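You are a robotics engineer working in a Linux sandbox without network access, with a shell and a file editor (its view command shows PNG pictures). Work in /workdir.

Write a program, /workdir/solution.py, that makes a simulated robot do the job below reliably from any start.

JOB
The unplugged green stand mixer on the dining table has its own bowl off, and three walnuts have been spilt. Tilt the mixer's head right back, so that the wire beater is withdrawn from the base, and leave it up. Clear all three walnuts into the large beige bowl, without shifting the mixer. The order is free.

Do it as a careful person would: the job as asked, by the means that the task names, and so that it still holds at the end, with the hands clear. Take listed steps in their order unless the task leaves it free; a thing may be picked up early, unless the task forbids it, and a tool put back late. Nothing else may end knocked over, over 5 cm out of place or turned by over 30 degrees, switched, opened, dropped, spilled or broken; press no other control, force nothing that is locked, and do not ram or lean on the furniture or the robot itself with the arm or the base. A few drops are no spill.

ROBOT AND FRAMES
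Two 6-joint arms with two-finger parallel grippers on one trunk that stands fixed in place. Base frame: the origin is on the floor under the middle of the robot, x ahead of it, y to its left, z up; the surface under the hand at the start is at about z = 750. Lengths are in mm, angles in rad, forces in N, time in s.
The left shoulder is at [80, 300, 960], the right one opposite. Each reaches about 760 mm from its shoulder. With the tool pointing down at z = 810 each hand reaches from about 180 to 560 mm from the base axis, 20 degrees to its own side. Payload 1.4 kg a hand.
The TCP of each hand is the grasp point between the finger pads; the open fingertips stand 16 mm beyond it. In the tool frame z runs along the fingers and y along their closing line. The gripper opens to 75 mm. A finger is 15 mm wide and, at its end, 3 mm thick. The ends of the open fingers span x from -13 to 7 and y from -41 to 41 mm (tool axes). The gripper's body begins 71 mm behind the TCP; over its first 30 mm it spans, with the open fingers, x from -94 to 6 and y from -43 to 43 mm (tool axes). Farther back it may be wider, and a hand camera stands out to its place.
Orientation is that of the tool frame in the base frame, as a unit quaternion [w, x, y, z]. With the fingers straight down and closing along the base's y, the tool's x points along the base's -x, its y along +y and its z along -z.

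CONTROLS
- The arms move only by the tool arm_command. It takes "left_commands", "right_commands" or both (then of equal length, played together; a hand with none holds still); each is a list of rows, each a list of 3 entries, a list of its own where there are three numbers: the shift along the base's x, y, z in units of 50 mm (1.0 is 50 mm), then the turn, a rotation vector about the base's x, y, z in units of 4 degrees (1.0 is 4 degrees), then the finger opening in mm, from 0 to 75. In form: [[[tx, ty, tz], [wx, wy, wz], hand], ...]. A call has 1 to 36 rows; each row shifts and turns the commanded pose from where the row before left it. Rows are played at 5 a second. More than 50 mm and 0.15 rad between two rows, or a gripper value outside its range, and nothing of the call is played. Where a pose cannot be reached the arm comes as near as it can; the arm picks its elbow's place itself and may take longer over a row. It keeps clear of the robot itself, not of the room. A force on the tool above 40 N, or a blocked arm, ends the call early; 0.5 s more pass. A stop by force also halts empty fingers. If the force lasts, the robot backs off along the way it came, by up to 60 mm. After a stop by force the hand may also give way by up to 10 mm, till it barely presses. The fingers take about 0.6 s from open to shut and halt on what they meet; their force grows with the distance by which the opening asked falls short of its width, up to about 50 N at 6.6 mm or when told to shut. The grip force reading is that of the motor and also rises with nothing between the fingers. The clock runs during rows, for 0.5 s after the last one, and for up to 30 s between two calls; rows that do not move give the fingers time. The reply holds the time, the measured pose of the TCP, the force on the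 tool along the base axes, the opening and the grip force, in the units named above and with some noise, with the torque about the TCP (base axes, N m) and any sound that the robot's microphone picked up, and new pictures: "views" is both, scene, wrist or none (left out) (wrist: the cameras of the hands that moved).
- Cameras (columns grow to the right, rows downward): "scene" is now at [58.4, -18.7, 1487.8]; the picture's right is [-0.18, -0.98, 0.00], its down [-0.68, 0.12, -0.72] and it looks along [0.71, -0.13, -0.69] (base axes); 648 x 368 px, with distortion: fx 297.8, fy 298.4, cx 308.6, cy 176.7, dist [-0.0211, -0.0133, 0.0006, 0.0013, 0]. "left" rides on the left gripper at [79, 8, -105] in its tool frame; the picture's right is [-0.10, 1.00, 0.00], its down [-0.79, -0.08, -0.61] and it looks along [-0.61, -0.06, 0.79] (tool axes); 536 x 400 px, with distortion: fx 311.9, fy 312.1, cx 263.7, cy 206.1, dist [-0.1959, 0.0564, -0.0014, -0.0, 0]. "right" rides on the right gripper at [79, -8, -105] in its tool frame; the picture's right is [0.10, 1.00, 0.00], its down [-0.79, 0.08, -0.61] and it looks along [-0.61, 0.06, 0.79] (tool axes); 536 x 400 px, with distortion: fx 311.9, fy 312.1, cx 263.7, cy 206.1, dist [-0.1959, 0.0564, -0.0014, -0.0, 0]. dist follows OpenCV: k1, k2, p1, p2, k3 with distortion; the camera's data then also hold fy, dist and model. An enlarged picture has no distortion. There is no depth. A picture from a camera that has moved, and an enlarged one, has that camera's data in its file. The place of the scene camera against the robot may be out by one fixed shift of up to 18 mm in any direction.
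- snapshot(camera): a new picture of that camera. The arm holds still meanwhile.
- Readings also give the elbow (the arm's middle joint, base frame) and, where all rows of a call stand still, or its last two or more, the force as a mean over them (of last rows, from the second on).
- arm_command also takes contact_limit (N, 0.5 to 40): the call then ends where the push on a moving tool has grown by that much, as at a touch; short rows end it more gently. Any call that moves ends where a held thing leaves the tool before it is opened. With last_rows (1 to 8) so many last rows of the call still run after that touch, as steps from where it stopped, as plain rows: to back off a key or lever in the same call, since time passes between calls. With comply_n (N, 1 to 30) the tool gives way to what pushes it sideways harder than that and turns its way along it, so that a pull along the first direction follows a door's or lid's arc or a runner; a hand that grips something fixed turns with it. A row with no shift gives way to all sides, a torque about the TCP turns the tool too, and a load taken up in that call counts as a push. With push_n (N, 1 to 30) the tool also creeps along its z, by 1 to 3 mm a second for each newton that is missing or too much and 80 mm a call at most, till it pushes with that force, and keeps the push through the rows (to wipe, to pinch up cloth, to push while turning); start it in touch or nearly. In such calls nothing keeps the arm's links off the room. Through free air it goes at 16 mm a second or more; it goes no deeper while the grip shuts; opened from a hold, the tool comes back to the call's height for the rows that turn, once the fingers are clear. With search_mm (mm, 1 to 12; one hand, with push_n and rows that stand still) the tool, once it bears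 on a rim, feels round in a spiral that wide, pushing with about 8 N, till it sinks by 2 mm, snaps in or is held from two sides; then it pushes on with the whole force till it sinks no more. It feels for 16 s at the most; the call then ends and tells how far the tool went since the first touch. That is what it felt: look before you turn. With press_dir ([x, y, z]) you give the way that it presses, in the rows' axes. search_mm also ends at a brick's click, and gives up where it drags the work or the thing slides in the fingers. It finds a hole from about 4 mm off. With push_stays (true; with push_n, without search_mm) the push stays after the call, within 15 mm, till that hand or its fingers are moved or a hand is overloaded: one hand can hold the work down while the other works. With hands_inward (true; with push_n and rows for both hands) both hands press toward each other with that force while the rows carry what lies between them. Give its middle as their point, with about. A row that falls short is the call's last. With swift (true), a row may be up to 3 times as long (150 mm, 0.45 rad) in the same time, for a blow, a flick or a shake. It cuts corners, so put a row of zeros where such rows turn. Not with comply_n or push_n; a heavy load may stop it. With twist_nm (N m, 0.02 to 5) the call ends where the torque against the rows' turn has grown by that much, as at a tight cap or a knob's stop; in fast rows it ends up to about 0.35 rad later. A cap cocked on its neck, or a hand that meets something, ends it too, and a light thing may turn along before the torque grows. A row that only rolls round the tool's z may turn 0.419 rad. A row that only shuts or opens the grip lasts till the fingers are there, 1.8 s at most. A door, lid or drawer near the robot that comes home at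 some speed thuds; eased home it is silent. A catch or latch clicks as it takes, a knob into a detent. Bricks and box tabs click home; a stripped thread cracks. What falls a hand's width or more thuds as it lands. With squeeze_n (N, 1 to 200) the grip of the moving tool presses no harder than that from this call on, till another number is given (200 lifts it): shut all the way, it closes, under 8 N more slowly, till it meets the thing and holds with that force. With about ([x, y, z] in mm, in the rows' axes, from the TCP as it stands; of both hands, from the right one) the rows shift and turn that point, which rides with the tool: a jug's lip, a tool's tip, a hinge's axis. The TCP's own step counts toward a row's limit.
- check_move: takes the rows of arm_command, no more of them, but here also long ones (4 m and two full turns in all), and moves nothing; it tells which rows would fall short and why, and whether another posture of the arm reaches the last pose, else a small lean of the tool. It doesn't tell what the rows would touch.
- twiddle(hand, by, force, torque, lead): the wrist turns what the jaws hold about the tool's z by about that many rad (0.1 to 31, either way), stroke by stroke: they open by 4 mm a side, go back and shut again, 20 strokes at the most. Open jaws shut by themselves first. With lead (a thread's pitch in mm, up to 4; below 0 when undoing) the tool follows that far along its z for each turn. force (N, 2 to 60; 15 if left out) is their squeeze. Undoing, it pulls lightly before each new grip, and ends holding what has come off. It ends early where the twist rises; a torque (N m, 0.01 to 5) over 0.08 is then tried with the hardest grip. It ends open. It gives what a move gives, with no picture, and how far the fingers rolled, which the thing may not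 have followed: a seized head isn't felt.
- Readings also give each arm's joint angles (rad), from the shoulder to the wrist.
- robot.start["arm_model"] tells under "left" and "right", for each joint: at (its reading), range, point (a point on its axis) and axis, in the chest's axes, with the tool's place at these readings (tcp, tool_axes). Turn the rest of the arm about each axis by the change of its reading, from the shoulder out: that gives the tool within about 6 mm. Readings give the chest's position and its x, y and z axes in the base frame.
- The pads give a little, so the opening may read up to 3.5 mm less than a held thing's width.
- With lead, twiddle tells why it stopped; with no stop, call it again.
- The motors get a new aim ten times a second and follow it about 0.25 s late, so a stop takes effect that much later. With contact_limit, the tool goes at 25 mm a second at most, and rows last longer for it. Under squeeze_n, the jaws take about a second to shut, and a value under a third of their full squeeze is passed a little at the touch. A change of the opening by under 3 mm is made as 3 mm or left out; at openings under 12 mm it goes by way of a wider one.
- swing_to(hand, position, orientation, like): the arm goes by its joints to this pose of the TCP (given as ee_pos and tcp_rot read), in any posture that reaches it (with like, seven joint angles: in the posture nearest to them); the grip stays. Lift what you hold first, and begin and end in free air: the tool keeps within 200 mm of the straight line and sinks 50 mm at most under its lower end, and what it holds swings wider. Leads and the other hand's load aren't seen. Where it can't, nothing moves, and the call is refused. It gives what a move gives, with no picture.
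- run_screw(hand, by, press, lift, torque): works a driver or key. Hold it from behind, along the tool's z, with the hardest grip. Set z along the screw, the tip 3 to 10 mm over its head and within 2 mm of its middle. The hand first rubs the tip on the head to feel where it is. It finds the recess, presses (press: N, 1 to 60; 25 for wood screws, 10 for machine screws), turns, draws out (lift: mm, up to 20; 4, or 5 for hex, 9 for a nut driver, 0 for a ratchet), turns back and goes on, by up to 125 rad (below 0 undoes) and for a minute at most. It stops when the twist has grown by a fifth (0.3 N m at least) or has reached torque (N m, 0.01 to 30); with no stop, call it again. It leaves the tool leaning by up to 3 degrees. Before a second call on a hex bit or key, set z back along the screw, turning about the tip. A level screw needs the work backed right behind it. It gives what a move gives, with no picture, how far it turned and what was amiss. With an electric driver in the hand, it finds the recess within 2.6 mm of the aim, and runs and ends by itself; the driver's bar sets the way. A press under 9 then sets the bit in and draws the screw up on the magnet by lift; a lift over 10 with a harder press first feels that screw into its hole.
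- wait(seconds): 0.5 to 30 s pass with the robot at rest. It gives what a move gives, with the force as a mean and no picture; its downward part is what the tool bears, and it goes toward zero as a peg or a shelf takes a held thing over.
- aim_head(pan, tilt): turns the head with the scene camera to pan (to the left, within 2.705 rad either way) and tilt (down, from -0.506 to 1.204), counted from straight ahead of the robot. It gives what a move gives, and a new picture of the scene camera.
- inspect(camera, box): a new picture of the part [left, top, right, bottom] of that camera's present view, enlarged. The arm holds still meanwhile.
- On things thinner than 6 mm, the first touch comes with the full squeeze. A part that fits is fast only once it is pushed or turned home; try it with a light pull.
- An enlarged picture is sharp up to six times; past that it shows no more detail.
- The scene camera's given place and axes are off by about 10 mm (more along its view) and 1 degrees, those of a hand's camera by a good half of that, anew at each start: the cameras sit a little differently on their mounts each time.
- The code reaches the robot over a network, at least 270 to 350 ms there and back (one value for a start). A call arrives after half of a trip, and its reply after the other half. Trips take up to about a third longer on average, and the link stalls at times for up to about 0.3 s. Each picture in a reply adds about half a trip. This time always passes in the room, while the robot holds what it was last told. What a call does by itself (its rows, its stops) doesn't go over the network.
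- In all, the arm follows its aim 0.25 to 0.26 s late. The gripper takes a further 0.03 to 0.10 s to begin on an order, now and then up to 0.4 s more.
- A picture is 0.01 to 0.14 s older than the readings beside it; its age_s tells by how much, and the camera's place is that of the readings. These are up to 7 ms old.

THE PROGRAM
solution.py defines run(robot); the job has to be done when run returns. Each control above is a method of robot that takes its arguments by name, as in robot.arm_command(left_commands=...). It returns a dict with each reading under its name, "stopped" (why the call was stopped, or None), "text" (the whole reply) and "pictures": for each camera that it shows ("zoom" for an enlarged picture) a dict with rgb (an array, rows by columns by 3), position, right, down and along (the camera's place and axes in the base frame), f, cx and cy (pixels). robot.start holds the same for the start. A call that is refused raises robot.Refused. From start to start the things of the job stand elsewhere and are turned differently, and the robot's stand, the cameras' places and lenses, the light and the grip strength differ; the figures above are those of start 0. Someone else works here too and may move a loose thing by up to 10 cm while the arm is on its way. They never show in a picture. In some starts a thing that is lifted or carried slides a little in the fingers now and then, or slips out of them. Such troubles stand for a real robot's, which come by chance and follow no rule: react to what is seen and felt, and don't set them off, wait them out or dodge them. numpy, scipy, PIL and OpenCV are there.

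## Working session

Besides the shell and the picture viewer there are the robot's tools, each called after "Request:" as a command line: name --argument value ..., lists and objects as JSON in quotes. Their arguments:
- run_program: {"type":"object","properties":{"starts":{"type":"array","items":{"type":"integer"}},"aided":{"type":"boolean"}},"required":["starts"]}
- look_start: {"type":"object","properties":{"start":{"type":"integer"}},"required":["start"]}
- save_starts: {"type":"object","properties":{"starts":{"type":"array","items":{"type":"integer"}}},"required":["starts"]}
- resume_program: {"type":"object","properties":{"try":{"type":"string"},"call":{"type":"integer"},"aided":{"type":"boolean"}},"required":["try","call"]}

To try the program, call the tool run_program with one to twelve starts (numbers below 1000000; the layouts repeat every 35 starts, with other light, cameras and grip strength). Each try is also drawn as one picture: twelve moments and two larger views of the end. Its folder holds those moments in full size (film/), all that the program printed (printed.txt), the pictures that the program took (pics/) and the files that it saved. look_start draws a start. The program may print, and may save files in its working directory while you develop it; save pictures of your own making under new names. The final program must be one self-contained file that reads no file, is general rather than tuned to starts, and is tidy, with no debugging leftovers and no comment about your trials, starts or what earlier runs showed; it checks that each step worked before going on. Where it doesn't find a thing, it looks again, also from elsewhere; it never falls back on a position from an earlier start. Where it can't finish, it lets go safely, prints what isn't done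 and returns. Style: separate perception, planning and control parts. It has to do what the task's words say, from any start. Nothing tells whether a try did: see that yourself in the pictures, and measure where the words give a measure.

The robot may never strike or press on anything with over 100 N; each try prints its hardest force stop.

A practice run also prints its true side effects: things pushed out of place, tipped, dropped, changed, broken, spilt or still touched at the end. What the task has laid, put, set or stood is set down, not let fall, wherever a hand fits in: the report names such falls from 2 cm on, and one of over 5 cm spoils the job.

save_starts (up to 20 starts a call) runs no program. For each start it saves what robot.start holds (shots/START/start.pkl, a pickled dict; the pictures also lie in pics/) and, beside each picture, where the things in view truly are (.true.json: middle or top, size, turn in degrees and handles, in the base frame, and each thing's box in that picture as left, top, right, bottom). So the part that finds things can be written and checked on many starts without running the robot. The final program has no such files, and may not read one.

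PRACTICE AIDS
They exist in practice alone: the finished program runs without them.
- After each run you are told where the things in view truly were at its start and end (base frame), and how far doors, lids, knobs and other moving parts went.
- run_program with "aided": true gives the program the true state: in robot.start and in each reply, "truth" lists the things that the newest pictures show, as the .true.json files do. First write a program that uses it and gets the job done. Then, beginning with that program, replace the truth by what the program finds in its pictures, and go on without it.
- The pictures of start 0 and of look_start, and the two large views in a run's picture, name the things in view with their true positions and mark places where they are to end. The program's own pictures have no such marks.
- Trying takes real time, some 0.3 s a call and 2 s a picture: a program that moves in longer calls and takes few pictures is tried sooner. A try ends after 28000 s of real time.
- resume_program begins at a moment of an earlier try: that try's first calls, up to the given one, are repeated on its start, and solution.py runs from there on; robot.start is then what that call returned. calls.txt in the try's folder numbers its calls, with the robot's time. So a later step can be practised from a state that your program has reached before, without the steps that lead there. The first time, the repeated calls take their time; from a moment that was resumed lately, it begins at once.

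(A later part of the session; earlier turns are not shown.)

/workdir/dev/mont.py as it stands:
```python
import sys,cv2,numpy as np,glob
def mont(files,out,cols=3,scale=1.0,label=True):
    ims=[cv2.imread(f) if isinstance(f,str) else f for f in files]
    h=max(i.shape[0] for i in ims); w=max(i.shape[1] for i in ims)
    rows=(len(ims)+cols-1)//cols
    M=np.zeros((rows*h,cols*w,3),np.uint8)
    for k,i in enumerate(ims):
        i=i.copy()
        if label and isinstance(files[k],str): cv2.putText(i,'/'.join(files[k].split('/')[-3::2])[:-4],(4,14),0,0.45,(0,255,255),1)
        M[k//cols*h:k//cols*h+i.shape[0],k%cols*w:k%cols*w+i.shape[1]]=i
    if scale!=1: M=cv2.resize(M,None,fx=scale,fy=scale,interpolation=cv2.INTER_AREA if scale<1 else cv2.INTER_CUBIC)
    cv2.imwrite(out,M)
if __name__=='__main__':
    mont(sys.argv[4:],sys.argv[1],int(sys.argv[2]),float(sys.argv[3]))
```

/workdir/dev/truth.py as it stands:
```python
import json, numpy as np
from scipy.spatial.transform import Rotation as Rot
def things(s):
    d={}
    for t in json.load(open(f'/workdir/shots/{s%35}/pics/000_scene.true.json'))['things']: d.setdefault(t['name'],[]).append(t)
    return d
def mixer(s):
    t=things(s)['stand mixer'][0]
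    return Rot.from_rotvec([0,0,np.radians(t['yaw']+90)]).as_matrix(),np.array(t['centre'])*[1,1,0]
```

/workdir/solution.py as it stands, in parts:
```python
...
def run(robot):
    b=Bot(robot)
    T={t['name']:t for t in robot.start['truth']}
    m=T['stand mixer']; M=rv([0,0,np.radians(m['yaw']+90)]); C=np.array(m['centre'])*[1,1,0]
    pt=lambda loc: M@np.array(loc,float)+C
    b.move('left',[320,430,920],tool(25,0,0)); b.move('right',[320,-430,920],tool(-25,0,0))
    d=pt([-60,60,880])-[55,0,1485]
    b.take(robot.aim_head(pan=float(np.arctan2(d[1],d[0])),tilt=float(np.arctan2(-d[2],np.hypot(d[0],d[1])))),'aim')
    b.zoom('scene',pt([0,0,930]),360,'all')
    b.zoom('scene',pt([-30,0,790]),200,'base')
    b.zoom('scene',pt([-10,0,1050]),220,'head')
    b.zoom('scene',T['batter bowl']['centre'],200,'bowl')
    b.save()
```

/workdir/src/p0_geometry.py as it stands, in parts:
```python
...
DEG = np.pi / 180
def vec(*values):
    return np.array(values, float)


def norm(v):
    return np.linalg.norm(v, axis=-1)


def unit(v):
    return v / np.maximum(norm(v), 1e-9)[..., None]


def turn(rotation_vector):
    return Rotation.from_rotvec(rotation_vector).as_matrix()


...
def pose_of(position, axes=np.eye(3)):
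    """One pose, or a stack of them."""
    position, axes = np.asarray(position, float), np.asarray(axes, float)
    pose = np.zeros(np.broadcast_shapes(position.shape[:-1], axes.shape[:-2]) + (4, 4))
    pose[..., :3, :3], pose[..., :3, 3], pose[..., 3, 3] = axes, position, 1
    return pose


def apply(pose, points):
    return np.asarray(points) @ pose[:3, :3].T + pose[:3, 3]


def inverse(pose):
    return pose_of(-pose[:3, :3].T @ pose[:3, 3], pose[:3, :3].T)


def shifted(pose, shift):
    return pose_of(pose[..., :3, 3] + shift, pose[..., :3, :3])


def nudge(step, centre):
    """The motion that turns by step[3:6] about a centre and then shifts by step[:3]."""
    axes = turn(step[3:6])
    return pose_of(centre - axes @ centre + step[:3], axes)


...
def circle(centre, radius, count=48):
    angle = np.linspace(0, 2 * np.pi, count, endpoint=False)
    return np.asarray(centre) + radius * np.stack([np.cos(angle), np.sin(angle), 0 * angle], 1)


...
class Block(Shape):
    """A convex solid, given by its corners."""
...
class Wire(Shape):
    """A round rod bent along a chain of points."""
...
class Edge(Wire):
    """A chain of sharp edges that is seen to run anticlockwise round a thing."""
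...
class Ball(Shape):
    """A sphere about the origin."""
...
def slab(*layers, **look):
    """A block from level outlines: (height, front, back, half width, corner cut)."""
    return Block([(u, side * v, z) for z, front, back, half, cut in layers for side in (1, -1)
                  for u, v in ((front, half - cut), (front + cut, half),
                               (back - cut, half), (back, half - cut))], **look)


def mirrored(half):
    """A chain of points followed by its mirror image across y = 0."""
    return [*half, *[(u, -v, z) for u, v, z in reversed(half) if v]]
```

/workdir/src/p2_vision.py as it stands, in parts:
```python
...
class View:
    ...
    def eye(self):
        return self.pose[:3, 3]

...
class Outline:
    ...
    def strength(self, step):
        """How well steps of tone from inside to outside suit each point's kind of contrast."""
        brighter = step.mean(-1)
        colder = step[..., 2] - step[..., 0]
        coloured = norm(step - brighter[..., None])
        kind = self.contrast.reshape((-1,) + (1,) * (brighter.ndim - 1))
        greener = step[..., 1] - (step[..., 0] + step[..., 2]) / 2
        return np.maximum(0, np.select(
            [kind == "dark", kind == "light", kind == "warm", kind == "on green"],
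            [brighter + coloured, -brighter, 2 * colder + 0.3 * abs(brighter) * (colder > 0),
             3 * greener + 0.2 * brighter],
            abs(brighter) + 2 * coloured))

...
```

View /tmp/m.png

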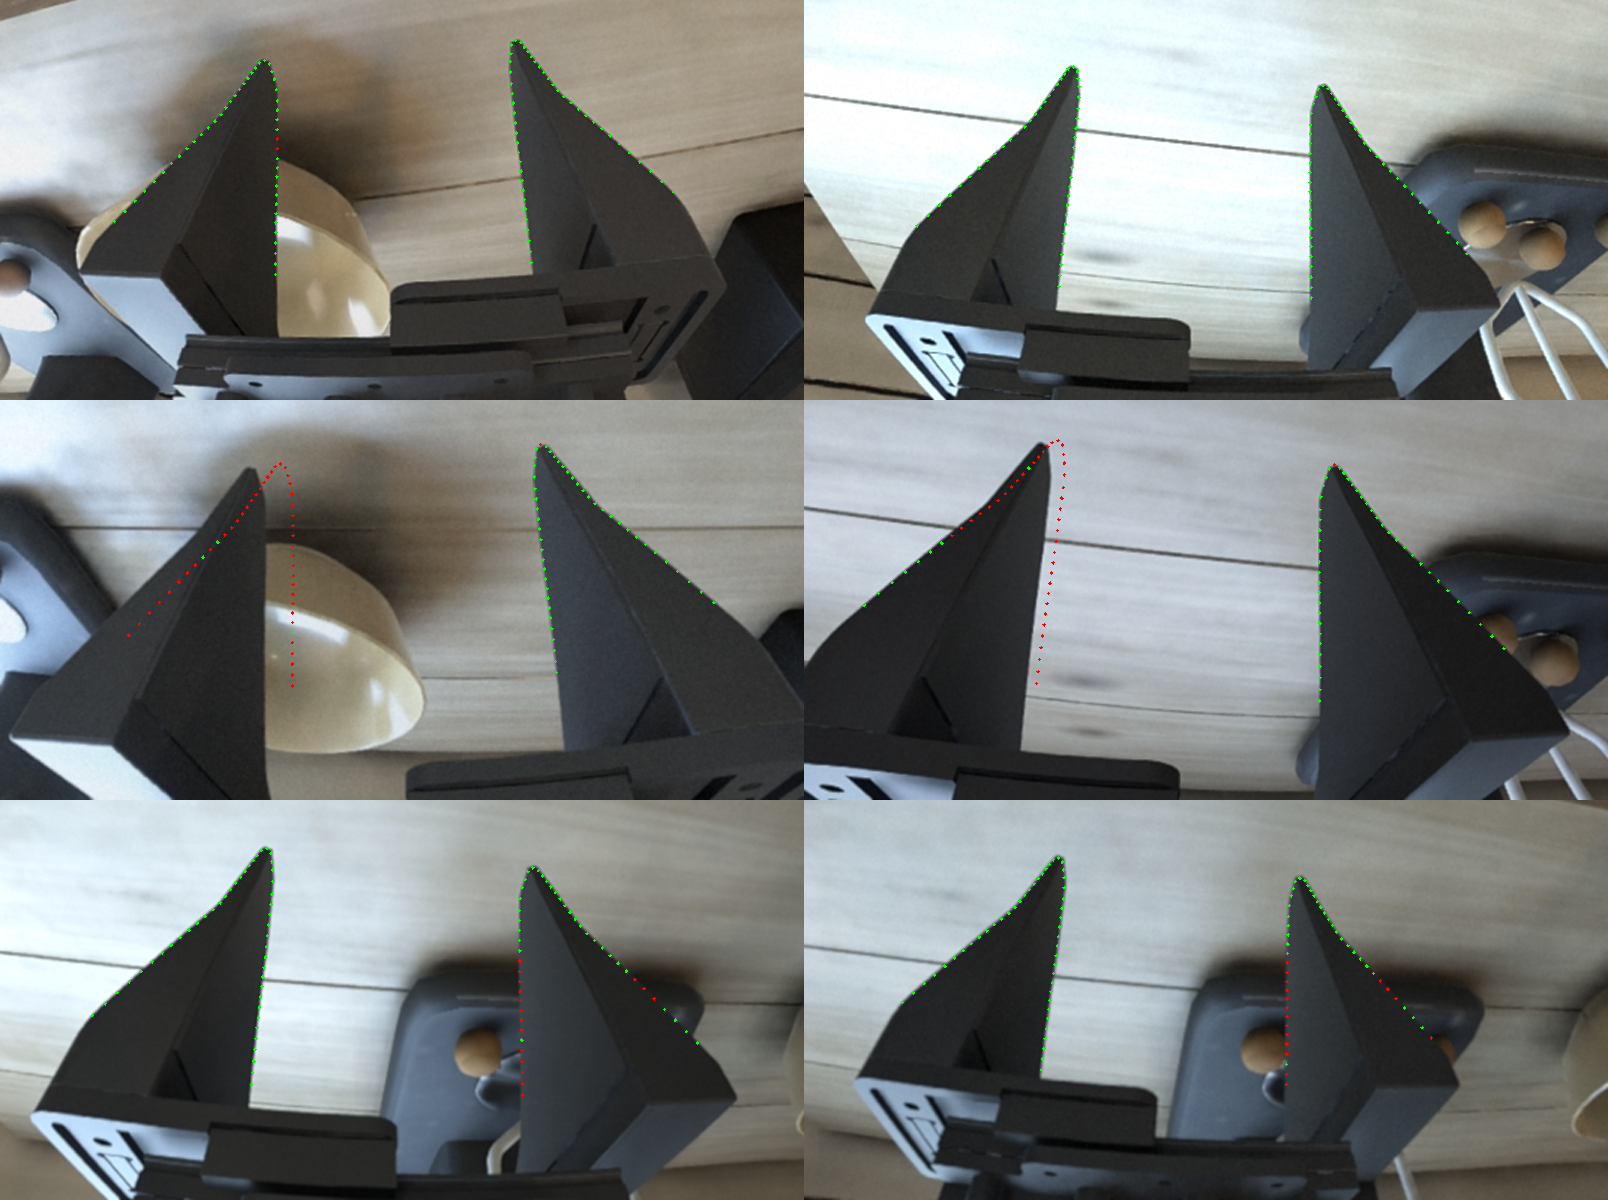

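```bash
cd /workdir
cat > src/p1_things.py <<'E'


class Cup(Shape):
    """A thin wall turned about the z axis, given by a chain of (radius, height)."""

    def __init__(self, profile, thickness, **look):
        super().__init__(**look)
        self.section = Wire(profile, thickness / 2)
        self.rim_radius, self.rim_height = self.section.ends[-1] + thickness / 2
        rim = circle(self.rim_height * Z, self.rim_radius)
        self.rim = Edge([*rim, rim[0]], spacing=self.spacing)

    def distance(self, points):
        return self.section.distance(np.stack([norm(points[..., :2]), points[..., 2]], -1))

    def outline(self, eye):
        return self.rim.outline(eye)

    def hides(self, eye, points):
        share = (self.rim_height - eye[2]) / np.minimum(points[:, 2] - eye[2], -1e-6)
        at_rim = eye + share[:, None] * (points - eye)
        at_waist = (at_rim + points) / 2
        inside = norm(points[:, :2]) < self.rim_radius - 25
        crossed = np.minimum(norm(at_rim[:, :2]), norm(at_waist[:, :2]) + 12) < self.rim_radius
        return (share < 0.99) & np.where(inside, norm(at_rim[:, :2]) > self.rim_radius - 4, crossed)


TABLE_TOP, BASE_TOP, PLATE_TOP = 750.0, 785.0, 790.5
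TABLE = slab(*[(z, -3000, 3000, 3000, 1) for z in (0, TABLE_TOP)])

# The mixer's frame lies on the floor under its middle, and x runs from its front to its back.
HINGE, BAR_MIDDLE, FULL_TILT = vec(135, 0, 982), vec(-166, 0, 1038), 50 * DEG
BASE = slab((759, -171, 171, 124.5, 23.5), (775, -169.5, 169.5, 124, 23.5),
            (BASE_TOP, -164, 164, 111, 23.5), contrast="dark")
PLATE = Block(np.vstack([circle((-70, 0, z), 54, 24) for z in (BASE_TOP, PLATE_TOP)]), contrast="light")
COLUMN = slab(*[(z, 53, 154, 54, 8) for z in (BASE_TOP, 974)], contrast="dark")
HEAD = slab((983, -137.5, 141, 61.5, 14), (1022, -140, 172, 60, 14), (1061, -143, 177.5, 58.5, 14),
            (1093, -93, 172.5, 61.5, 14), contrast="any")
BAR = Wire(mirrored([(-159, 34, 1038), (-166, 27, 1038)]), 6, contrast="on green", spacing=4)
LEGS = [Wire([(-143, v, 1038), (-159, v, 1038)], 6, contrast="on green", spacing=4) for v in (34, -34)]
BEATER = Wire(mirrored([(-70, 3, 917), (-70, 39, 917), (-70, 54, 902), (-70, 50, 848), (-70, 0, 818)]),
              4.5, contrast="light")
SHAFT = Wire([(-70, 0, 820), (-70, 0, 940)], 5)
HUB = Block(np.vstack([circle((-70, 0, z), radius, 8) for z, radius in ((938, 15), (983, 45))]))
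DIAL = Wire([(85, -60, 1038), (85, -62, 1038)], 32)

BOWL = Cup([(0, 756.5), (42, 756.5), (56, 762), (68, 770), (77, 780), (88, 800), (96, 820), (101, 838.5)],
           5, contrast="rim")
WALNUT_COUNT = 3
WALNUT = Ball(17, contrast="walnut")
WALNUT_SEAT = 14.0  # from its flat underside to its centre


@dataclass(frozen=True)
class Scene:
    """Where the things stand. `tilt` is the angle of the mixer's head."""
    mixer: np.ndarray
    tilt: float = 0.0
    bowl: np.ndarray = None
    walnuts: tuple = ()

    def head_pose(self):
        return self.mixer @ nudge(vec(0, 0, 0, 0, self.tilt, 0), HINGE)

    def mixer_parts(self):
        head = self.head_pose()
        return ([(shape, self.mixer) for shape in (BASE, PLATE, COLUMN)]
                + [(shape, head) for shape in (HEAD, BAR, *LEGS, BEATER, SHAFT, HUB, DIAL)])

    def bowl_parts(self):
        return [] if self.bowl is None else [(BOWL, pose_of(self.bowl))]

    def parts(self):
        return [(TABLE, np.eye(4)), *self.mixer_parts(), *self.bowl_parts(),
                *[(WALNUT, pose_of(centre)) for centre in self.walnuts]]

    def moved(self, shift):
        return Scene(shifted(self.mixer, shift), self.tilt, None if self.bowl is None else self.bowl + shift,
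                     tuple(centre + shift for centre in self.walnuts))

    def without(self, walnut):
        return replace(self, walnuts=tuple(c for c in self.walnuts if norm(c - walnut) > WALNUT.radius))

    def in_bowl(self, points):
        return norm((np.asarray(points) - self.bowl)[..., :2]) < BOWL.rim_radius - 30

    def loose_walnuts(self):
        return [centre for centre in self.walnuts if not self.in_bowl(centre)]

    def resting(self, points):
        """Where the centre of a walnut would be if it lay at each point's x and y."""
        points = np.array(points, float)
        on_mixer = apply(inverse(self.mixer), points * (1, 1, 0))
        height = np.full(points.shape[:-1], TABLE_TOP)
        for shape, top in ((BASE, BASE_TOP), (PLATE, PLATE_TOP)):
            height = np.where(shape.distance(on_mixer * (1, 1, 0) + (top - 0.5) * Z) < 0, top, height)
        points[..., 2] = height + WALNUT_SEAT
        if self.bowl is not None:
            radius = norm((points - self.bowl)[..., :2])
            in_bowl = np.interp(radius, (0, 36, 46, 56, 64, 74), (774, 774, 778, 785, 794, 812))
            points[..., 2] = np.where(self.in_bowl(points), in_bowl, points[..., 2])
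        return points


# The hand, in the tool's frame. A finger's sections are (z, least x, thickness).
FULL_OPENING, FINGER_BACK = 75.0, 7.5
FINGER_SECTIONS = [(15.5, -5, 2.5), (6, -13, 3.5), (-3, -20, 4.5), (-14, -27, 7), (-24, -34, 11),
                   (-36, -46, 16), (-50, -66, 22), (-64, -88, 33)]
FINGER_OUTLINE = np.array([(-39, 0, -33), (-30.7, 0, -20), (-20, 0, -3), (-6.2, 0, 14), (-2.3, 0, 16), (7, 0, 15),
                           (7, 2.2, 15), (8, 4, 0), (8, 6.6, -14), (8, 14.3, -32), (8, 21.7, -50)])
HAND_BALLS = np.array([*product((-80, -44, -8), (-34, -11, 11, 34), [-85], [17]),
                       (-44, 0, -115, 32), (-44, 0, -140, 32), (-44, 0, -175, 42),
                       *product((0, 20, 40, 60), [0], [-116], [11]), (83, 0, -114, 21)], float)


def finger_points(opening):
    one = np.array([(x, opening / 2 + y, z) for z, least, thickness in FINGER_SECTIONS for y in (0, thickness)
                    for x in np.linspace(least, FINGER_BACK, 2 + int((FINGER_BACK - least) / 18))])
    return one, one * (1, -1, 1)


def tool_axes(heading, lean, roll=0.0):
    """Fingers down, rolled about themselves, leaned so that they point ahead, then turned to a heading."""
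    angles = np.stack(np.broadcast_arrays(heading, np.pi - np.asarray(lean), roll), -1)
    return Rotation.from_euler("ZYZ", angles).as_matrix()


class Arm:
    """The kinematics of one arm. Its methods take stacks of poses or of joint angles."""
    UPPER, FORE, WRIST, ELBOW_OFFSET, SHOULDER_OUT = 264.0, 252.2, 73.9, 0.2402, 20.0
    WRIST_TO_TCP = vec(44, 0, 166.5)
    LOWEST = vec(-2.58, -1.535, 0.035, -1.535, 0.035, -2.059)
    HIGHEST = vec(3.02, 2.059, 3.054, 1.535, 3.106, 2.059)
    STIFFNESS = 1000 * vec(80, 80, 80, 10, 10, 10)  # N mm per rad

    def __init__(self, name):
        self.name, self.side = name, 1 if name == "left" else -1
        self.root = vec(60, 300 * self.side, 960)

    def joints(self, poses):
        """The joint angles for tool poses, and the reach to spare there; below zero it is out of reach."""
        x, z = poses[..., :3, 0], poses[..., :3, 2]
        wrist = poses[..., :3, 3] - poses[..., :3, :3] @ self.WRIST_TO_TCP - self.root
        ahead = unit(wrist * (1, 1, 0))
        across = np.cross(Z, ahead)
        pitch = (np.arctan2((z * ahead).sum(-1), z[..., 2]) + 1) % (2 * np.pi) - 1
        link = np.sin(pitch)[..., None] * ahead + np.cos(pitch)[..., None] * Z
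        unrolled = np.cross(across, link)
        roll = np.arctan2((x * np.cross(z, unrolled)).sum(-1), (x * unrolled).sum(-1))
        yaw = np.arcsin(np.clip((z * across).sum(-1), -1, 1))
        end = wrist - self.WRIST * link
        out, up = (end * ahead).sum(-1) - self.SHOULDER_OUT, end[..., 2]
        span = np.hypot(out, up)
        bend = np.arccos(np.clip((span ** 2 - self.UPPER ** 2 - self.FORE ** 2) / (2 * self.UPPER * self.FORE), -1, 1))
        shoulder = np.arctan2(out, up) - np.arctan2(self.FORE * np.sin(bend), self.UPPER + self.FORE * np.cos(bend))
        elbow = bend + self.ELBOW_OFFSET
        angles = np.stack([-self.side * np.arctan2(ahead[..., 1], ahead[..., 0]), shoulder, elbow,
                           pitch - shoulder - elbow, np.pi / 2 + self.side * yaw, -self.side * roll], -1)
        free = np.minimum(angles - self.LOWEST, self.HIGHEST - angles).min(-1)
        return angles, np.minimum(self.UPPER + self.FORE - span, 150 * free)

    def chain(self, angles):
        """The tool's pose, and a point and the axis of each joint."""
        swing, shoulder, elbow, pitch, yaw, roll = np.moveaxis(angles, -1, 0)[..., None]
        ahead = np.cos(swing) * X - self.side * np.sin(swing) * Y
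        across = np.cross(Z, ahead)
        upper, fore, link = (np.sin(angle) * ahead + np.cos(angle) * Z for angle in
                             (shoulder, shoulder + elbow - self.ELBOW_OFFSET, shoulder + elbow + pitch))
        points = np.cumsum([self.root + 0 * ahead, self.SHOULDER_OUT * ahead, self.UPPER * upper,
                            self.FORE * fore, self.WRIST * link, 0 * ahead], 0)
        z = np.sin(yaw) * link - self.side * np.cos(yaw) * across
        unrolled = np.cross(across, link)
        x = np.cos(roll) * unrolled - self.side * np.sin(roll) * np.cross(z, unrolled)
        tool = np.stack([x, np.cross(z, x), z], -1)
        axes = np.array([-self.side * Z + 0 * ahead, across, across, across, -self.side * unrolled, -self.side * z])
        return pose_of(points[-1] + tool @ self.WRIST_TO_TCP, tool), points, axes

    def pressing(self, poses, force):
        """The joint angles to aim for, so that the soft arm bears a force at these poses."""
        angles, _ = self.joints(poses)
        tool, points, axes = self.chain(angles)
        torque = (np.cross(axes, tool[..., :3, 3] - points) * force).sum(-1)
        return angles + np.moveaxis(torque, 0, -1) / self.STIFFNESS

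    def balls(self, angles, opening, held=None):
        """Balls that cover the arm: their centres, their radii and how far each is from the TCP."""
        tool, points, _ = self.chain(angles)
        fingers = np.vstack(finger_points(opening))
        hand = np.vstack([np.c_[fingers, np.zeros(len(fingers))], HAND_BALLS]
                         + ([] if held is None else [[*held, WALNUT.radius]]))
        links = [(1 - share) * points[k] + share * points[k + 1] for k in (1, 2, 3)
                 for share in ((0.5,) if k == 3 else (0.2, 0.4, 0.6, 0.8, 1.0))]
        centres = np.concatenate([hand[:, :3] @ np.swapaxes(tool[..., :3, :3], -1, -2) + tool[..., None, :3, 3],
                                  np.stack(links, -2)], -2)
        return (centres, np.r_[hand[:, 3], np.full(len(links), 45)],
                np.r_[norm(hand[:, :3]), np.full(len(links), 250)])
E
cat > src/p3_planning.py <<'E'


# ======================================================================================
# Planning
# ======================================================================================

PICK_OPENING, RELEASE_OPENING, BAR_OPENING, BAR_RELEASE = 62.0, 46.0, 50.0, 26.0
BAR_IN_HAND = vec(-2, 0, 1)
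AMPLE_ROOM, LEAST_ROOM, LEAST_SPARE = 10.0, 1.5, 2.0


def grid(*axes):
    """All combinations of the values, as one flat array for each axis."""
    return [a.ravel() for a in np.meshgrid(*axes, indexing="ij")]


def patch(centre, radius, spacing):
    """Evenly spaced points on a level disc."""
    steps = spacing * np.arange(-(radius // spacing), radius // spacing + 1)
    offsets = np.stack(grid(steps, steps, [0.0]), 1)
    return centre + offsets[norm(offsets) <= radius]


def room_at(arm, parts, angles, opening, held=None, grazing=False):
    """The gap between the arm and the things. It counts for less far from the TCP, where it is less sure.

    With `grazing`, the fingertips may come down to the level surfaces that a walnut can lie on.
    """
    centres, radii, distances = arm.balls(angles, opening, held)
    gap = np.full(centres.shape[:-1], np.inf)
    for shape, pose in parts:
        credit = 14 * (distances < 55) if grazing and shape in (TABLE, BASE, PLATE) else 0
        gap = np.minimum(gap, shape.distance(apply(inverse(pose), centres)) + credit)
    return ((gap - radii) / (1 + np.minimum(distances, 180) / 80)).min(-1)


class Choice:
    """Weighs a set of candidate moves by the room and the reach that each has to spare at its poses."""

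    def __init__(self, arm, count):
        self.arm, self.room, self.spare = arm, np.full(count, AMPLE_ROOM), np.full(count, 50.0)

    @property
    def open(self):
        return (self.room > LEAST_ROOM) & (self.spare > LEAST_SPARE)

    def must_reach(self, poses):
        self.spare = np.minimum(self.spare, self.arm.joints(poses)[1])

    def must_clear(self, poses, parts, opening, **options):
        self.must_reach(poses)
        for some in np.array_split(np.flatnonzero(self.open), 1 + self.open.sum() // 300):
            room = room_at(self.arm, parts, self.arm.joints(poses[some])[0], opening, **options)
            self.room[some] = np.minimum(self.room[some], room)

    def best(self, cost):
        """The index and the merit of the best candidate; none has the merit -inf."""
        safety = 6 * np.log(np.maximum(self.room, 1) / AMPLE_ROOM) + 3 * np.log(np.maximum(self.spare, 1) / 50)
        merit = np.where(self.open, safety - cost, -np.inf)
        return merit.argmax(), merit.max()


def best_of(plans):
    plan = max(plans, key=lambda p: p.merit, default=None)
    return plan if plan is not None and np.isfinite(plan.merit) else None


@dataclass(frozen=True)
class Lift:
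    """A way to hold the head's handle through its arc: one finger above the bar and one below."""
    arm: Arm
    roll: float
    slant: float
    first_pitch: float
    last_pitch: float
    sideways: float
    merit: float = 0.0

    def pose(self, scene):
        pitch = self.first_pitch + (self.last_pitch - self.first_pitch) * scene.tilt / FULL_TILT
        axes = scene.mixer[:3, :3] @ turn(np.multiply.outer(pitch, Y)) @ tool_axes(self.slant, np.pi / 2, self.roll)
        grip = apply(scene.head_pose(), BAR_MIDDLE + np.multiply.outer(self.sideways, Y))
        return pose_of(grip - axes @ BAR_IN_HAND, axes)


def backed(poses, distance):
    """Tool poses drawn back along the fingers."""
    return shifted(poses, -distance * poses[..., :3, 2])


def bar_heading(scene):
    """The way that the handle goes as the head rises."""
    head = scene.head_pose()
    return unit(head[:3, :3] @ np.cross(Y, BAR_MIDDLE - HINGE))


def plan_lift(arm, scene):
    values = [DEG * a for a in grid((-90, 90), range(-45, 46, 15), (-20, -10, 0, 10), range(-30, 21, 10), (0, 0, 0))]
    values[-1] = np.resize(vec(-8, 0, 8), len(values[0]))
    lifts, choice = Lift(arm, *values), Choice(arm, len(values[0]))
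    stages = [replace(scene, tilt=tilt) for tilt in np.linspace(scene.tilt, FULL_TILT, 5)]
    for stage in stages:
        choice.must_reach(lifts.pose(stage))
        choice.must_reach(arm.chain(arm.pressing(lifts.pose(stage), 15 * bar_heading(stage)))[0])
    for stage, opening, distance in ([(stage, 2 * BAR.radius, 0) for stage in stages[::2]]
                                     + [(scene, BAR_OPENING if scene.tilt < 0.3 else BAR_RELEASE, d) for d in (0, 110)]
                                     + [(stages[-1], BAR_RELEASE, d) for d in (0, 25, 70)]):
        parts = [part for part in stage.parts() if part[0] is not BAR]
        choice.must_clear(backed(lifts.pose(stage), distance), parts, opening)
    cost = 4 * abs(lifts.slant) + 2 * abs(lifts.first_pitch) + 2 * abs(lifts.last_pitch + 0.2) + abs(lifts.sideways) / 16
    index, merit = choice.best(cost)
    return Lift(arm, *[v[index] for v in values], merit)


@dataclass(frozen=True)
class Reach:
    """A straight move that brings the point `hold` of the tool to a walnut's place. `way_out` leads back."""
    arm: Arm
    place: np.ndarray
    axes: np.ndarray
    hold: np.ndarray
    way_out: np.ndarray
    merit: float = 0.0

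    def pose(self, share_out=0.0):
        tcp = self.place - (self.axes @ self.hold[..., None])[..., 0]
        return pose_of(tcp + share_out * self.way_out, self.axes)

    def chosen(self, choice, cost):
        index, merit = choice.best(cost)
        return Reach(self.arm, self.place[index], self.axes[index], self.hold[index], self.way_out[index], merit)


def level_reaches(arm, scene, places, leans):
    """The best way to take a walnut from one of some places on a level surface, or to set it down there."""
    spot, heading, lean = grid(range(len(places)), np.arange(-180, 180, 12) * DEG, leans)
    axes = tool_axes(heading, lean)
    tip_depth = np.maximum(16 * np.cos(lean), 15 * np.cos(lean) + FINGER_BACK * np.sin(lean))
    hold = np.stack([0 * lean - 2, 0 * lean, (tip_depth + 1.5 - WALNUT_SEAT + 2 * np.sin(lean)) / np.cos(lean)], 1)
    reaches = Reach(arm, np.asarray(places)[spot], axes, hold, 70 * unit(0.4 * Z - axes[:, :, 2]))
    choice = Choice(arm, len(spot))
    choice.must_reach(reaches.pose(1.0))
    for share in (0.0, 0.4, 1.0):
        choice.must_clear(reaches.pose(share), scene.parts(), PICK_OPENING + 6, grazing=True)
    wrist_yaw = arm.joints(reaches.pose())[0][:, 4] - np.pi / 2
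    return reaches.chosen(choice, 3 * abs(lean - 25 * DEG) + abs(wrist_yaw))


def plan_pick(arm, scene, walnut):
    return level_reaches(arm, scene.without(walnut), [walnut], np.arange(0, 56, 5) * DEG)


def plan_relay(pick, scene, other_arm):
    """Where to set a picked walnut down on the mixer's base, so that the other hand can take it on."""
    lean = np.arccos(-pick.axes[2, 2])
    options = []
    for local in product((-135, -105, -20), (-80, -55, 55, 80)):
        place = scene.resting(apply(scene.mixer, vec(*local, 0)))
        level = np.ptp(scene.resting(circle(place, 16, 8))[:, 2]) < 1
        if level and all(norm(place - centre) > 55 for centre in scene.walnuts):
            put = level_reaches(pick.arm, scene, [place], [lean])
            options.append(replace(put, merit=put.merit + plan_pick(other_arm, scene, place).merit))
    return best_of(options)


def plan_drop_off(arm, scene, hold, axes=None):
    """How to set a held walnut down in the bowl; with `axes`, in that attitude of the tool."""
    if axes is None:
        heading, lean, roll = grid(*[DEG * np.arange(*r) for r in ((-180, 180, 20), (0, 41, 8), (-180, 180, 30))])
        attitudes = tool_axes(heading, lean, roll)[(lean > 0) | (roll == 0)]
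        spots = patch(scene.bowl, 28, 28)
    else:
        attitudes, spots = axes[None], patch(scene.bowl, 48, 6)
    spots = scene.resting(spots)
    spot, attitude, gap = grid(range(len(spots)), range(len(attitudes)), (4.0,) if axes is None else (4.0, 9.0))
    places = spots[spot] + gap[:, None] * Z
    for centre in scene.walnuts:
        apart = np.minimum(norm((places - centre)[:, :2]), 2 * WALNUT.radius + 3)
        rise = np.sqrt((2 * WALNUT.radius + 3) ** 2 - apart ** 2)
        places[:, 2] = np.where(rise > 0, np.maximum(places[:, 2], centre[2] + rise), places[:, 2])
    above = (BOWL.rim_height + 45 - places[:, 2:]) * Z
    reaches = Reach(arm, places, attitudes[attitude], np.tile(hold, (len(spot), 1)), above)
    choice = Choice(arm, len(spot))
    choice.must_reach(reaches.pose(1.0))
    for share in (0.0, 0.25, 1.0):
        choice.must_clear(reaches.pose(share), scene.parts(), RELEASE_OPENING)
    height = places[:, 2] - scene.resting(scene.bowl)[2]
    lean = np.arccos(np.clip(-reaches.axes[:, 2, 2], -1, 1))
    roll = arm.joints(reaches.pose())[0][:, 5]
    return reaches.chosen(choice, 0.4 * height + 2 * lean + 0.5 * abs(roll) + norm((places - scene.bowl)[:, :2]) / 60)


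def between(angles, spacing=0.04):
    """Closely spaced joint angles along straight joint moves through the given ones."""
    steps = [np.linspace(a, b, 2 + int(abs(b - a).max() / spacing))[1:] for a, b in zip(angles, angles[1:])]
    return np.vstack([angles[:1], *steps])


def plan_route(arm, scene, start, goal, opening, held=None):
    """Joint angles that lead the tool from one pose to another, round the things; None if there are none."""
    ends, parts = arm.joints(np.array([start, goal]))[0], scene.parts()
    needed = min(AMPLE_ROOM + 4, room_at(arm, parts, ends, opening, held).min() - 1)
    routes = [ends]
    for poses in [np.array([start, goal]), *arm.chain(np.linspace(*ends, 5)[1:-1])[0][:, None]]:
        for shift in product((0, -50, -110, -190), (-90, 0, 90), (-70, 0, 25, 55, 100, 160)):
            angles, spare = arm.joints(shifted(poses, shift))
            if spare.min() > LEAST_SPARE:
                routes.append(np.vstack([ends[:1], angles, ends[1:]]))
    paths = sorted(map(between, routes),
                   key=lambda path: norm(np.diff(arm.chain(path)[0][:, :3, 3], axis=0)).sum() + len(path))
    for wanted in (needed, min(needed, AMPLE_ROOM / 2)):
        for path in paths:
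            if all(room_at(arm, parts, part, opening, held).min() >= wanted for part in (path[::6], path)):
                return path
    return None


def rest_pose(arm):
    """Where a hand waits: out to its side, clear of the things and of the scene camera's view of them."""
    return pose_of(vec(320, 430 * arm.side, 930), tool_axes(25 * DEG * arm.side, 0.0))
E
cat > dev/load.py <<'E'
import sys,glob,pickle,time; sys.path.insert(0,'/workdir/dev')
for f in sorted(glob.glob('/workdir/src/p[0-9]*.py')): exec(compile(open(f).read(),f,'exec'))
import truth
from mont import mont
np.set_printoptions(suppress=True,linewidth=200,precision=1)
def true_scene(s,tilt=0.):
    M,C=truth.mixer(s); T=truth.things(s); sc=Scene(pose_of(C,M),tilt,vec(*T['batter bowl'][0]['centre'][:2],0))
    return replace(sc,walnuts=tuple(sc.resting(apply(sc.mixer,[(-130,70,0),(-110,0,0),(-130,-70,0)]))))
def zyz(R):
    a=Rotation.from_matrix(R).as_euler('ZYZ',degrees=True); return np.round([a[0],180-a[1],a[2]])
E
cat > dev/plantest.py <<'E'
exec(open('/workdir/dev/load.py').read())
import warnings; warnings.simplefilter('ignore')
arms=[Arm('left'),Arm('right')]
P=pose_of([397.5,297.3,884.9],tool_axes(0.,0.)); print(P,arms[0].joints(P)[0].round(3).tolist())
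for a in arms:
    P=pose_of([500,100,900],tool_axes(.3,.5,.4)); print(abs(a.chain(a.joints(P)[0])[0]-P).max())
for s in map(int,sys.argv[1:]):
    sc=true_scene(s); t=time.time(); print('start',s,sc.mixer[:2,3],sc.bowl)
    for a in arms:
        l=plan_lift(a,sc); print('  lift',a.name,np.degrees([l.roll,l.slant,l.first_pitch,l.last_pitch]),l.sideways,round(l.merit,1),[round(float(a.joints(l.pose(replace(sc,tilt=x)))[1])) for x in(0,FULL_TILT)])
    print('  t',round(time.time()-t,1)); sc=replace(sc,tilt=FULL_TILT)
    for a in arms:
        t=time.time()
        for w in sc.walnuts:
            p=plan_pick(a,sc,w)
            if np.isfinite(p.merit): print('  pick',a.name,w,zyz(p.axes),p.hold,round(p.merit,1))
        d=plan_drop_off(a,sc,vec(-2,0,7))
        if np.isfinite(d.merit): print('  drop',a.name,d.place-sc.bowl,zyz(d.axes),round(d.merit,1),round(time.time()-t,1))
E
python3 dev/plantest.py 0 1 2 6 9 18 28 29
```

```text
[[ -1.    0.    0.  397.5]
 [  0.    1.    0.  297.3]
 [ -0.    0.   -1.  884.9]
 [  0.    0.    0.    1. ]] [0.007, 0.469, 1.624, 1.048, 1.571, 0.007]
1.1368683772161603e-13
5.1439788100410055
start 0 [ 720. -150.] [575. 162.   0.]
  lift left [-90. -45. -20. -30.] -8.0 -inf [74, -82]
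  lift right [-90.   0.   0. -20.] 0.0 -7.8 [73, 36]
  t 0.5
  pick left [590. -80. 799.] [-36.  55.   0.] [-2.   0.   6.8] -1.6
  pick left [ 610.  -150.   804.5] [-36.  55.   0.] [-2.   0.   6.8] -12.5
  drop left [-28.   0. 778.] [ 0. 24.  0.] -7.4 0.5
  pick right [590. -80. 799.] [24. 35. -0.] [-2.   0.   6.4] -0.5
  pick right [ 610.  -150.   804.5] [ 0. 40.  0.] [-2.   0.   6.7] -1.0
  pick right [ 590. -220.  799.] [12. 25.  0.] [-2.   0.   5.6] -0.0
start 1 [ 670. -100.] [552. 191.   0.]
  lift left [-90. -15.   0. -20.] 0.0 -13.9 [73, 7]
  lift right [-90.   0.   0. -20.] 0.0 -7.2 [73, 45]
  t 0.7
  pick left [540. -30. 799.] [-36.  35.   0.] [-2.   0.   6.4] -0.5
  pick left [ 560.  -100.   804.5] [-48.  50.   0.] [-2.   0.   6.9] -1.5
  pick left [ 540. -170.  799.] [-24.  55.   0.] [-2.   0.   6.8] -3.3
  drop left [-28.   0. 778.] [ 0. 16.  0.] -6.8 0.8
  pick right [540. -30. 799.] [24. 30.  0.] [-2.   0.   6.1] -0.3
  pick right [ 560.  -100.   804.5] [36. 35.  0.] [-2.   0.   6.4] -0.9
  pick right [ 540. -170.  799.] [12. 25.  0.] [-2.   0.   5.6] -0.0
start 2 [670.   0.] [473. 280.   0.]
  lift left [-90.   0.   0. -20.] 0.0 -7.6 [73, 50]
  lift right [ 90.   0.   0. -20.] 0.0 -7.6 [73, 50]
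  t 0.7
  pick left [540.  70. 799.] [-24.  25.   0.] [-2.   0.   5.6] -0.0
  pick left [560.    0.  804.5] [-36.  35.   0.] [-2.   0.   6.4] -0.8
  pick left [540. -70. 799.] [-24.  40.   0.] [-2.   0.   6.7] -1.0
  drop left [  0.   0. 778.] [0. 8. 0.] -4.3 1.6
  pick right [540.  70. 799.] [24. 40. -0.] [-2.   0.   6.7] -1.0
  pick right [560.    0.  804.5] [36. 35.  0.] [-2.   0.   6.4] -0.8
  pick right [540. -70. 799.] [24. 25. -0.] [-2.   0.   5.6] -0.0
start 6 [721.  14.] [399. 123.   0.]
  lift left [-90. -45. -20. -30.] -8.0 -inf [70, 0]
  lift right [-90.   0.   0. -20.] 8.0 -12.6 [73, 10]
  t 0.2
  pick left [579.6 -28.4 799. ] [ 0. 50.  0.] [-2.   0.   6.9] -1.8
  pick left [643.2 -63.8 804.5] [-12.  55.  -0.] [-2.   0.   6.8] -6.9
  drop left [  0.   0. 778.] [-20.   8.  -0.] -4.4 1.6
  pick right [579.6 -28.4 799. ] [24. 35. -0.] [-2.   0.   6.4] -0.6
  pick right [643.2 -63.8 804.5] [12. 45.  0.] [-2.   0.   6.8] -1.6
  pick right [ 678.6 -127.4  799. ] [24. 50. -0.] [-2.   0.   6.9] -1.4
  drop right [  0. -28. 778.] [80. 24.  0.] -9.3 0.5
start 9 [686. -21.] [354.  60.   0.]
  lift left [-90. -45. -20. -30.] -8.0 -inf [66, 12]
  lift right [-90.   0.   0. -20.] 0.0 -8.1 [73, 49]
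  t 0.5
  pick left [544.6 -63.4 799. ] [-84.  55.   0.] [-2.   0.   6.8] -2.4
  pick left [608.2 -98.8 804.5] [-48.  50.   0.] [-2.   0.   6.9] -6.4
  drop left [  0.   0. 778.] [-40.   8.   0.] -4.3 1.6
  pick right [544.6 -63.4 799. ] [24. 25. -0.] [-2.   0.   5.6] -0.0
  pick right [608.2 -98.8 804.5] [12. 35. -0.] [-2.   0.   6.4] -0.9
  pick right [ 643.6 -162.4  799. ] [24. 40. -0.] [-2.   0.   6.7] -0.9
  drop right [  0.   0. 778.] [60.  8.  0.] -5.8 1.3
start 18 [721.  85.] [491. 218.   0.]
  lift left [ 90. -45.   0. -20.] 8.0 -16.8 [73, 11]
  lift right [-90. -45. -20. -30.] -8.0 -inf [52, -86]
  t 0.1
  pick left [579.6  42.6 799. ] [12. 40.  0.] [-2.   0.   6.7] -1.4
  pick left [643.2   7.2 804.5] [-12.  50.   0.] [-2.   0.   6.9] -2.3
  drop left [  0.   0. 778.] [-20.   8.  -0.] -4.4 1.4
  pick right [579.6  42.6 799. ] [36. 45. -0.] [-2.   0.   6.8] -1.1
  pick right [643.2   7.2 804.5] [ 0. 55.  0.] [-2.   0.   6.8] -3.9
  pick right [678.6 -56.4 799. ] [24. 55. -0.] [-2.   0.   6.8] -1.7
start 28 [720. -50.] [513. 271.   0.]
  lift left [-90. -45. -20. -30.] -8.0 -inf [48, -44]
  lift right [ 90.   0.   0. -20.] 0.0 -8.3 [73, 30]
  t 0.3
  pick left [590.  20. 799.] [-24.  40.   0.] [-2.   0.   6.7] -0.8
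  pick left [610.  -50.  804.5] [-48.  50.   0.] [-2.   0.   6.9] -2.3
  pick left [ 590. -120.  799.] [-24.  55.   0.] [-2.   0.   6.8] -3.1
  drop left [  0.   0. 778.] [0. 8. 0.] -4.9 1.3
  pick right [590.  20. 799.] [24. 45. -0.] [-2.   0.   6.8] -1.2
  pick right [610.  -50.  804.5] [36. 40. -0.] [-2.   0.   6.7] -0.9
  pick right [ 590. -120.  799.] [24. 30.  0.] [-2.   0.   6.1] -0.3
start 29 [ 615. -120.] [697. 178.   0.]
  lift left [ 90.   0.   0. -20.] 0.0 -8.4 [73, 40]
  lift right [90. 30.  0. 10.] 8.0 -12.4 [64, 40]
  t 0.6
  pick left [572.6  21.4 799. ] [-24.  35.   0.] [-2.   0.   6.4] -0.6
  pick left [537.2 -42.2 804.5] [-12.  40.  -0.] [-2.   0.   6.7] -1.1
  pick left [473.6 -77.6 799. ] [-48.  30.   0.] [-2.   0.   6.1] -0.3
  pick right [572.6  21.4 799. ] [24. 45. -0.] [-2.   0.   6.8] -3.8
  pick right [537.2 -42.2 804.5] [24. 40. -0.] [-2.   0.   6.7] -0.8
  pick right [473.6 -77.6 799. ] [24. 25. -0.] [-2.   0.   5.6] -0.0
```

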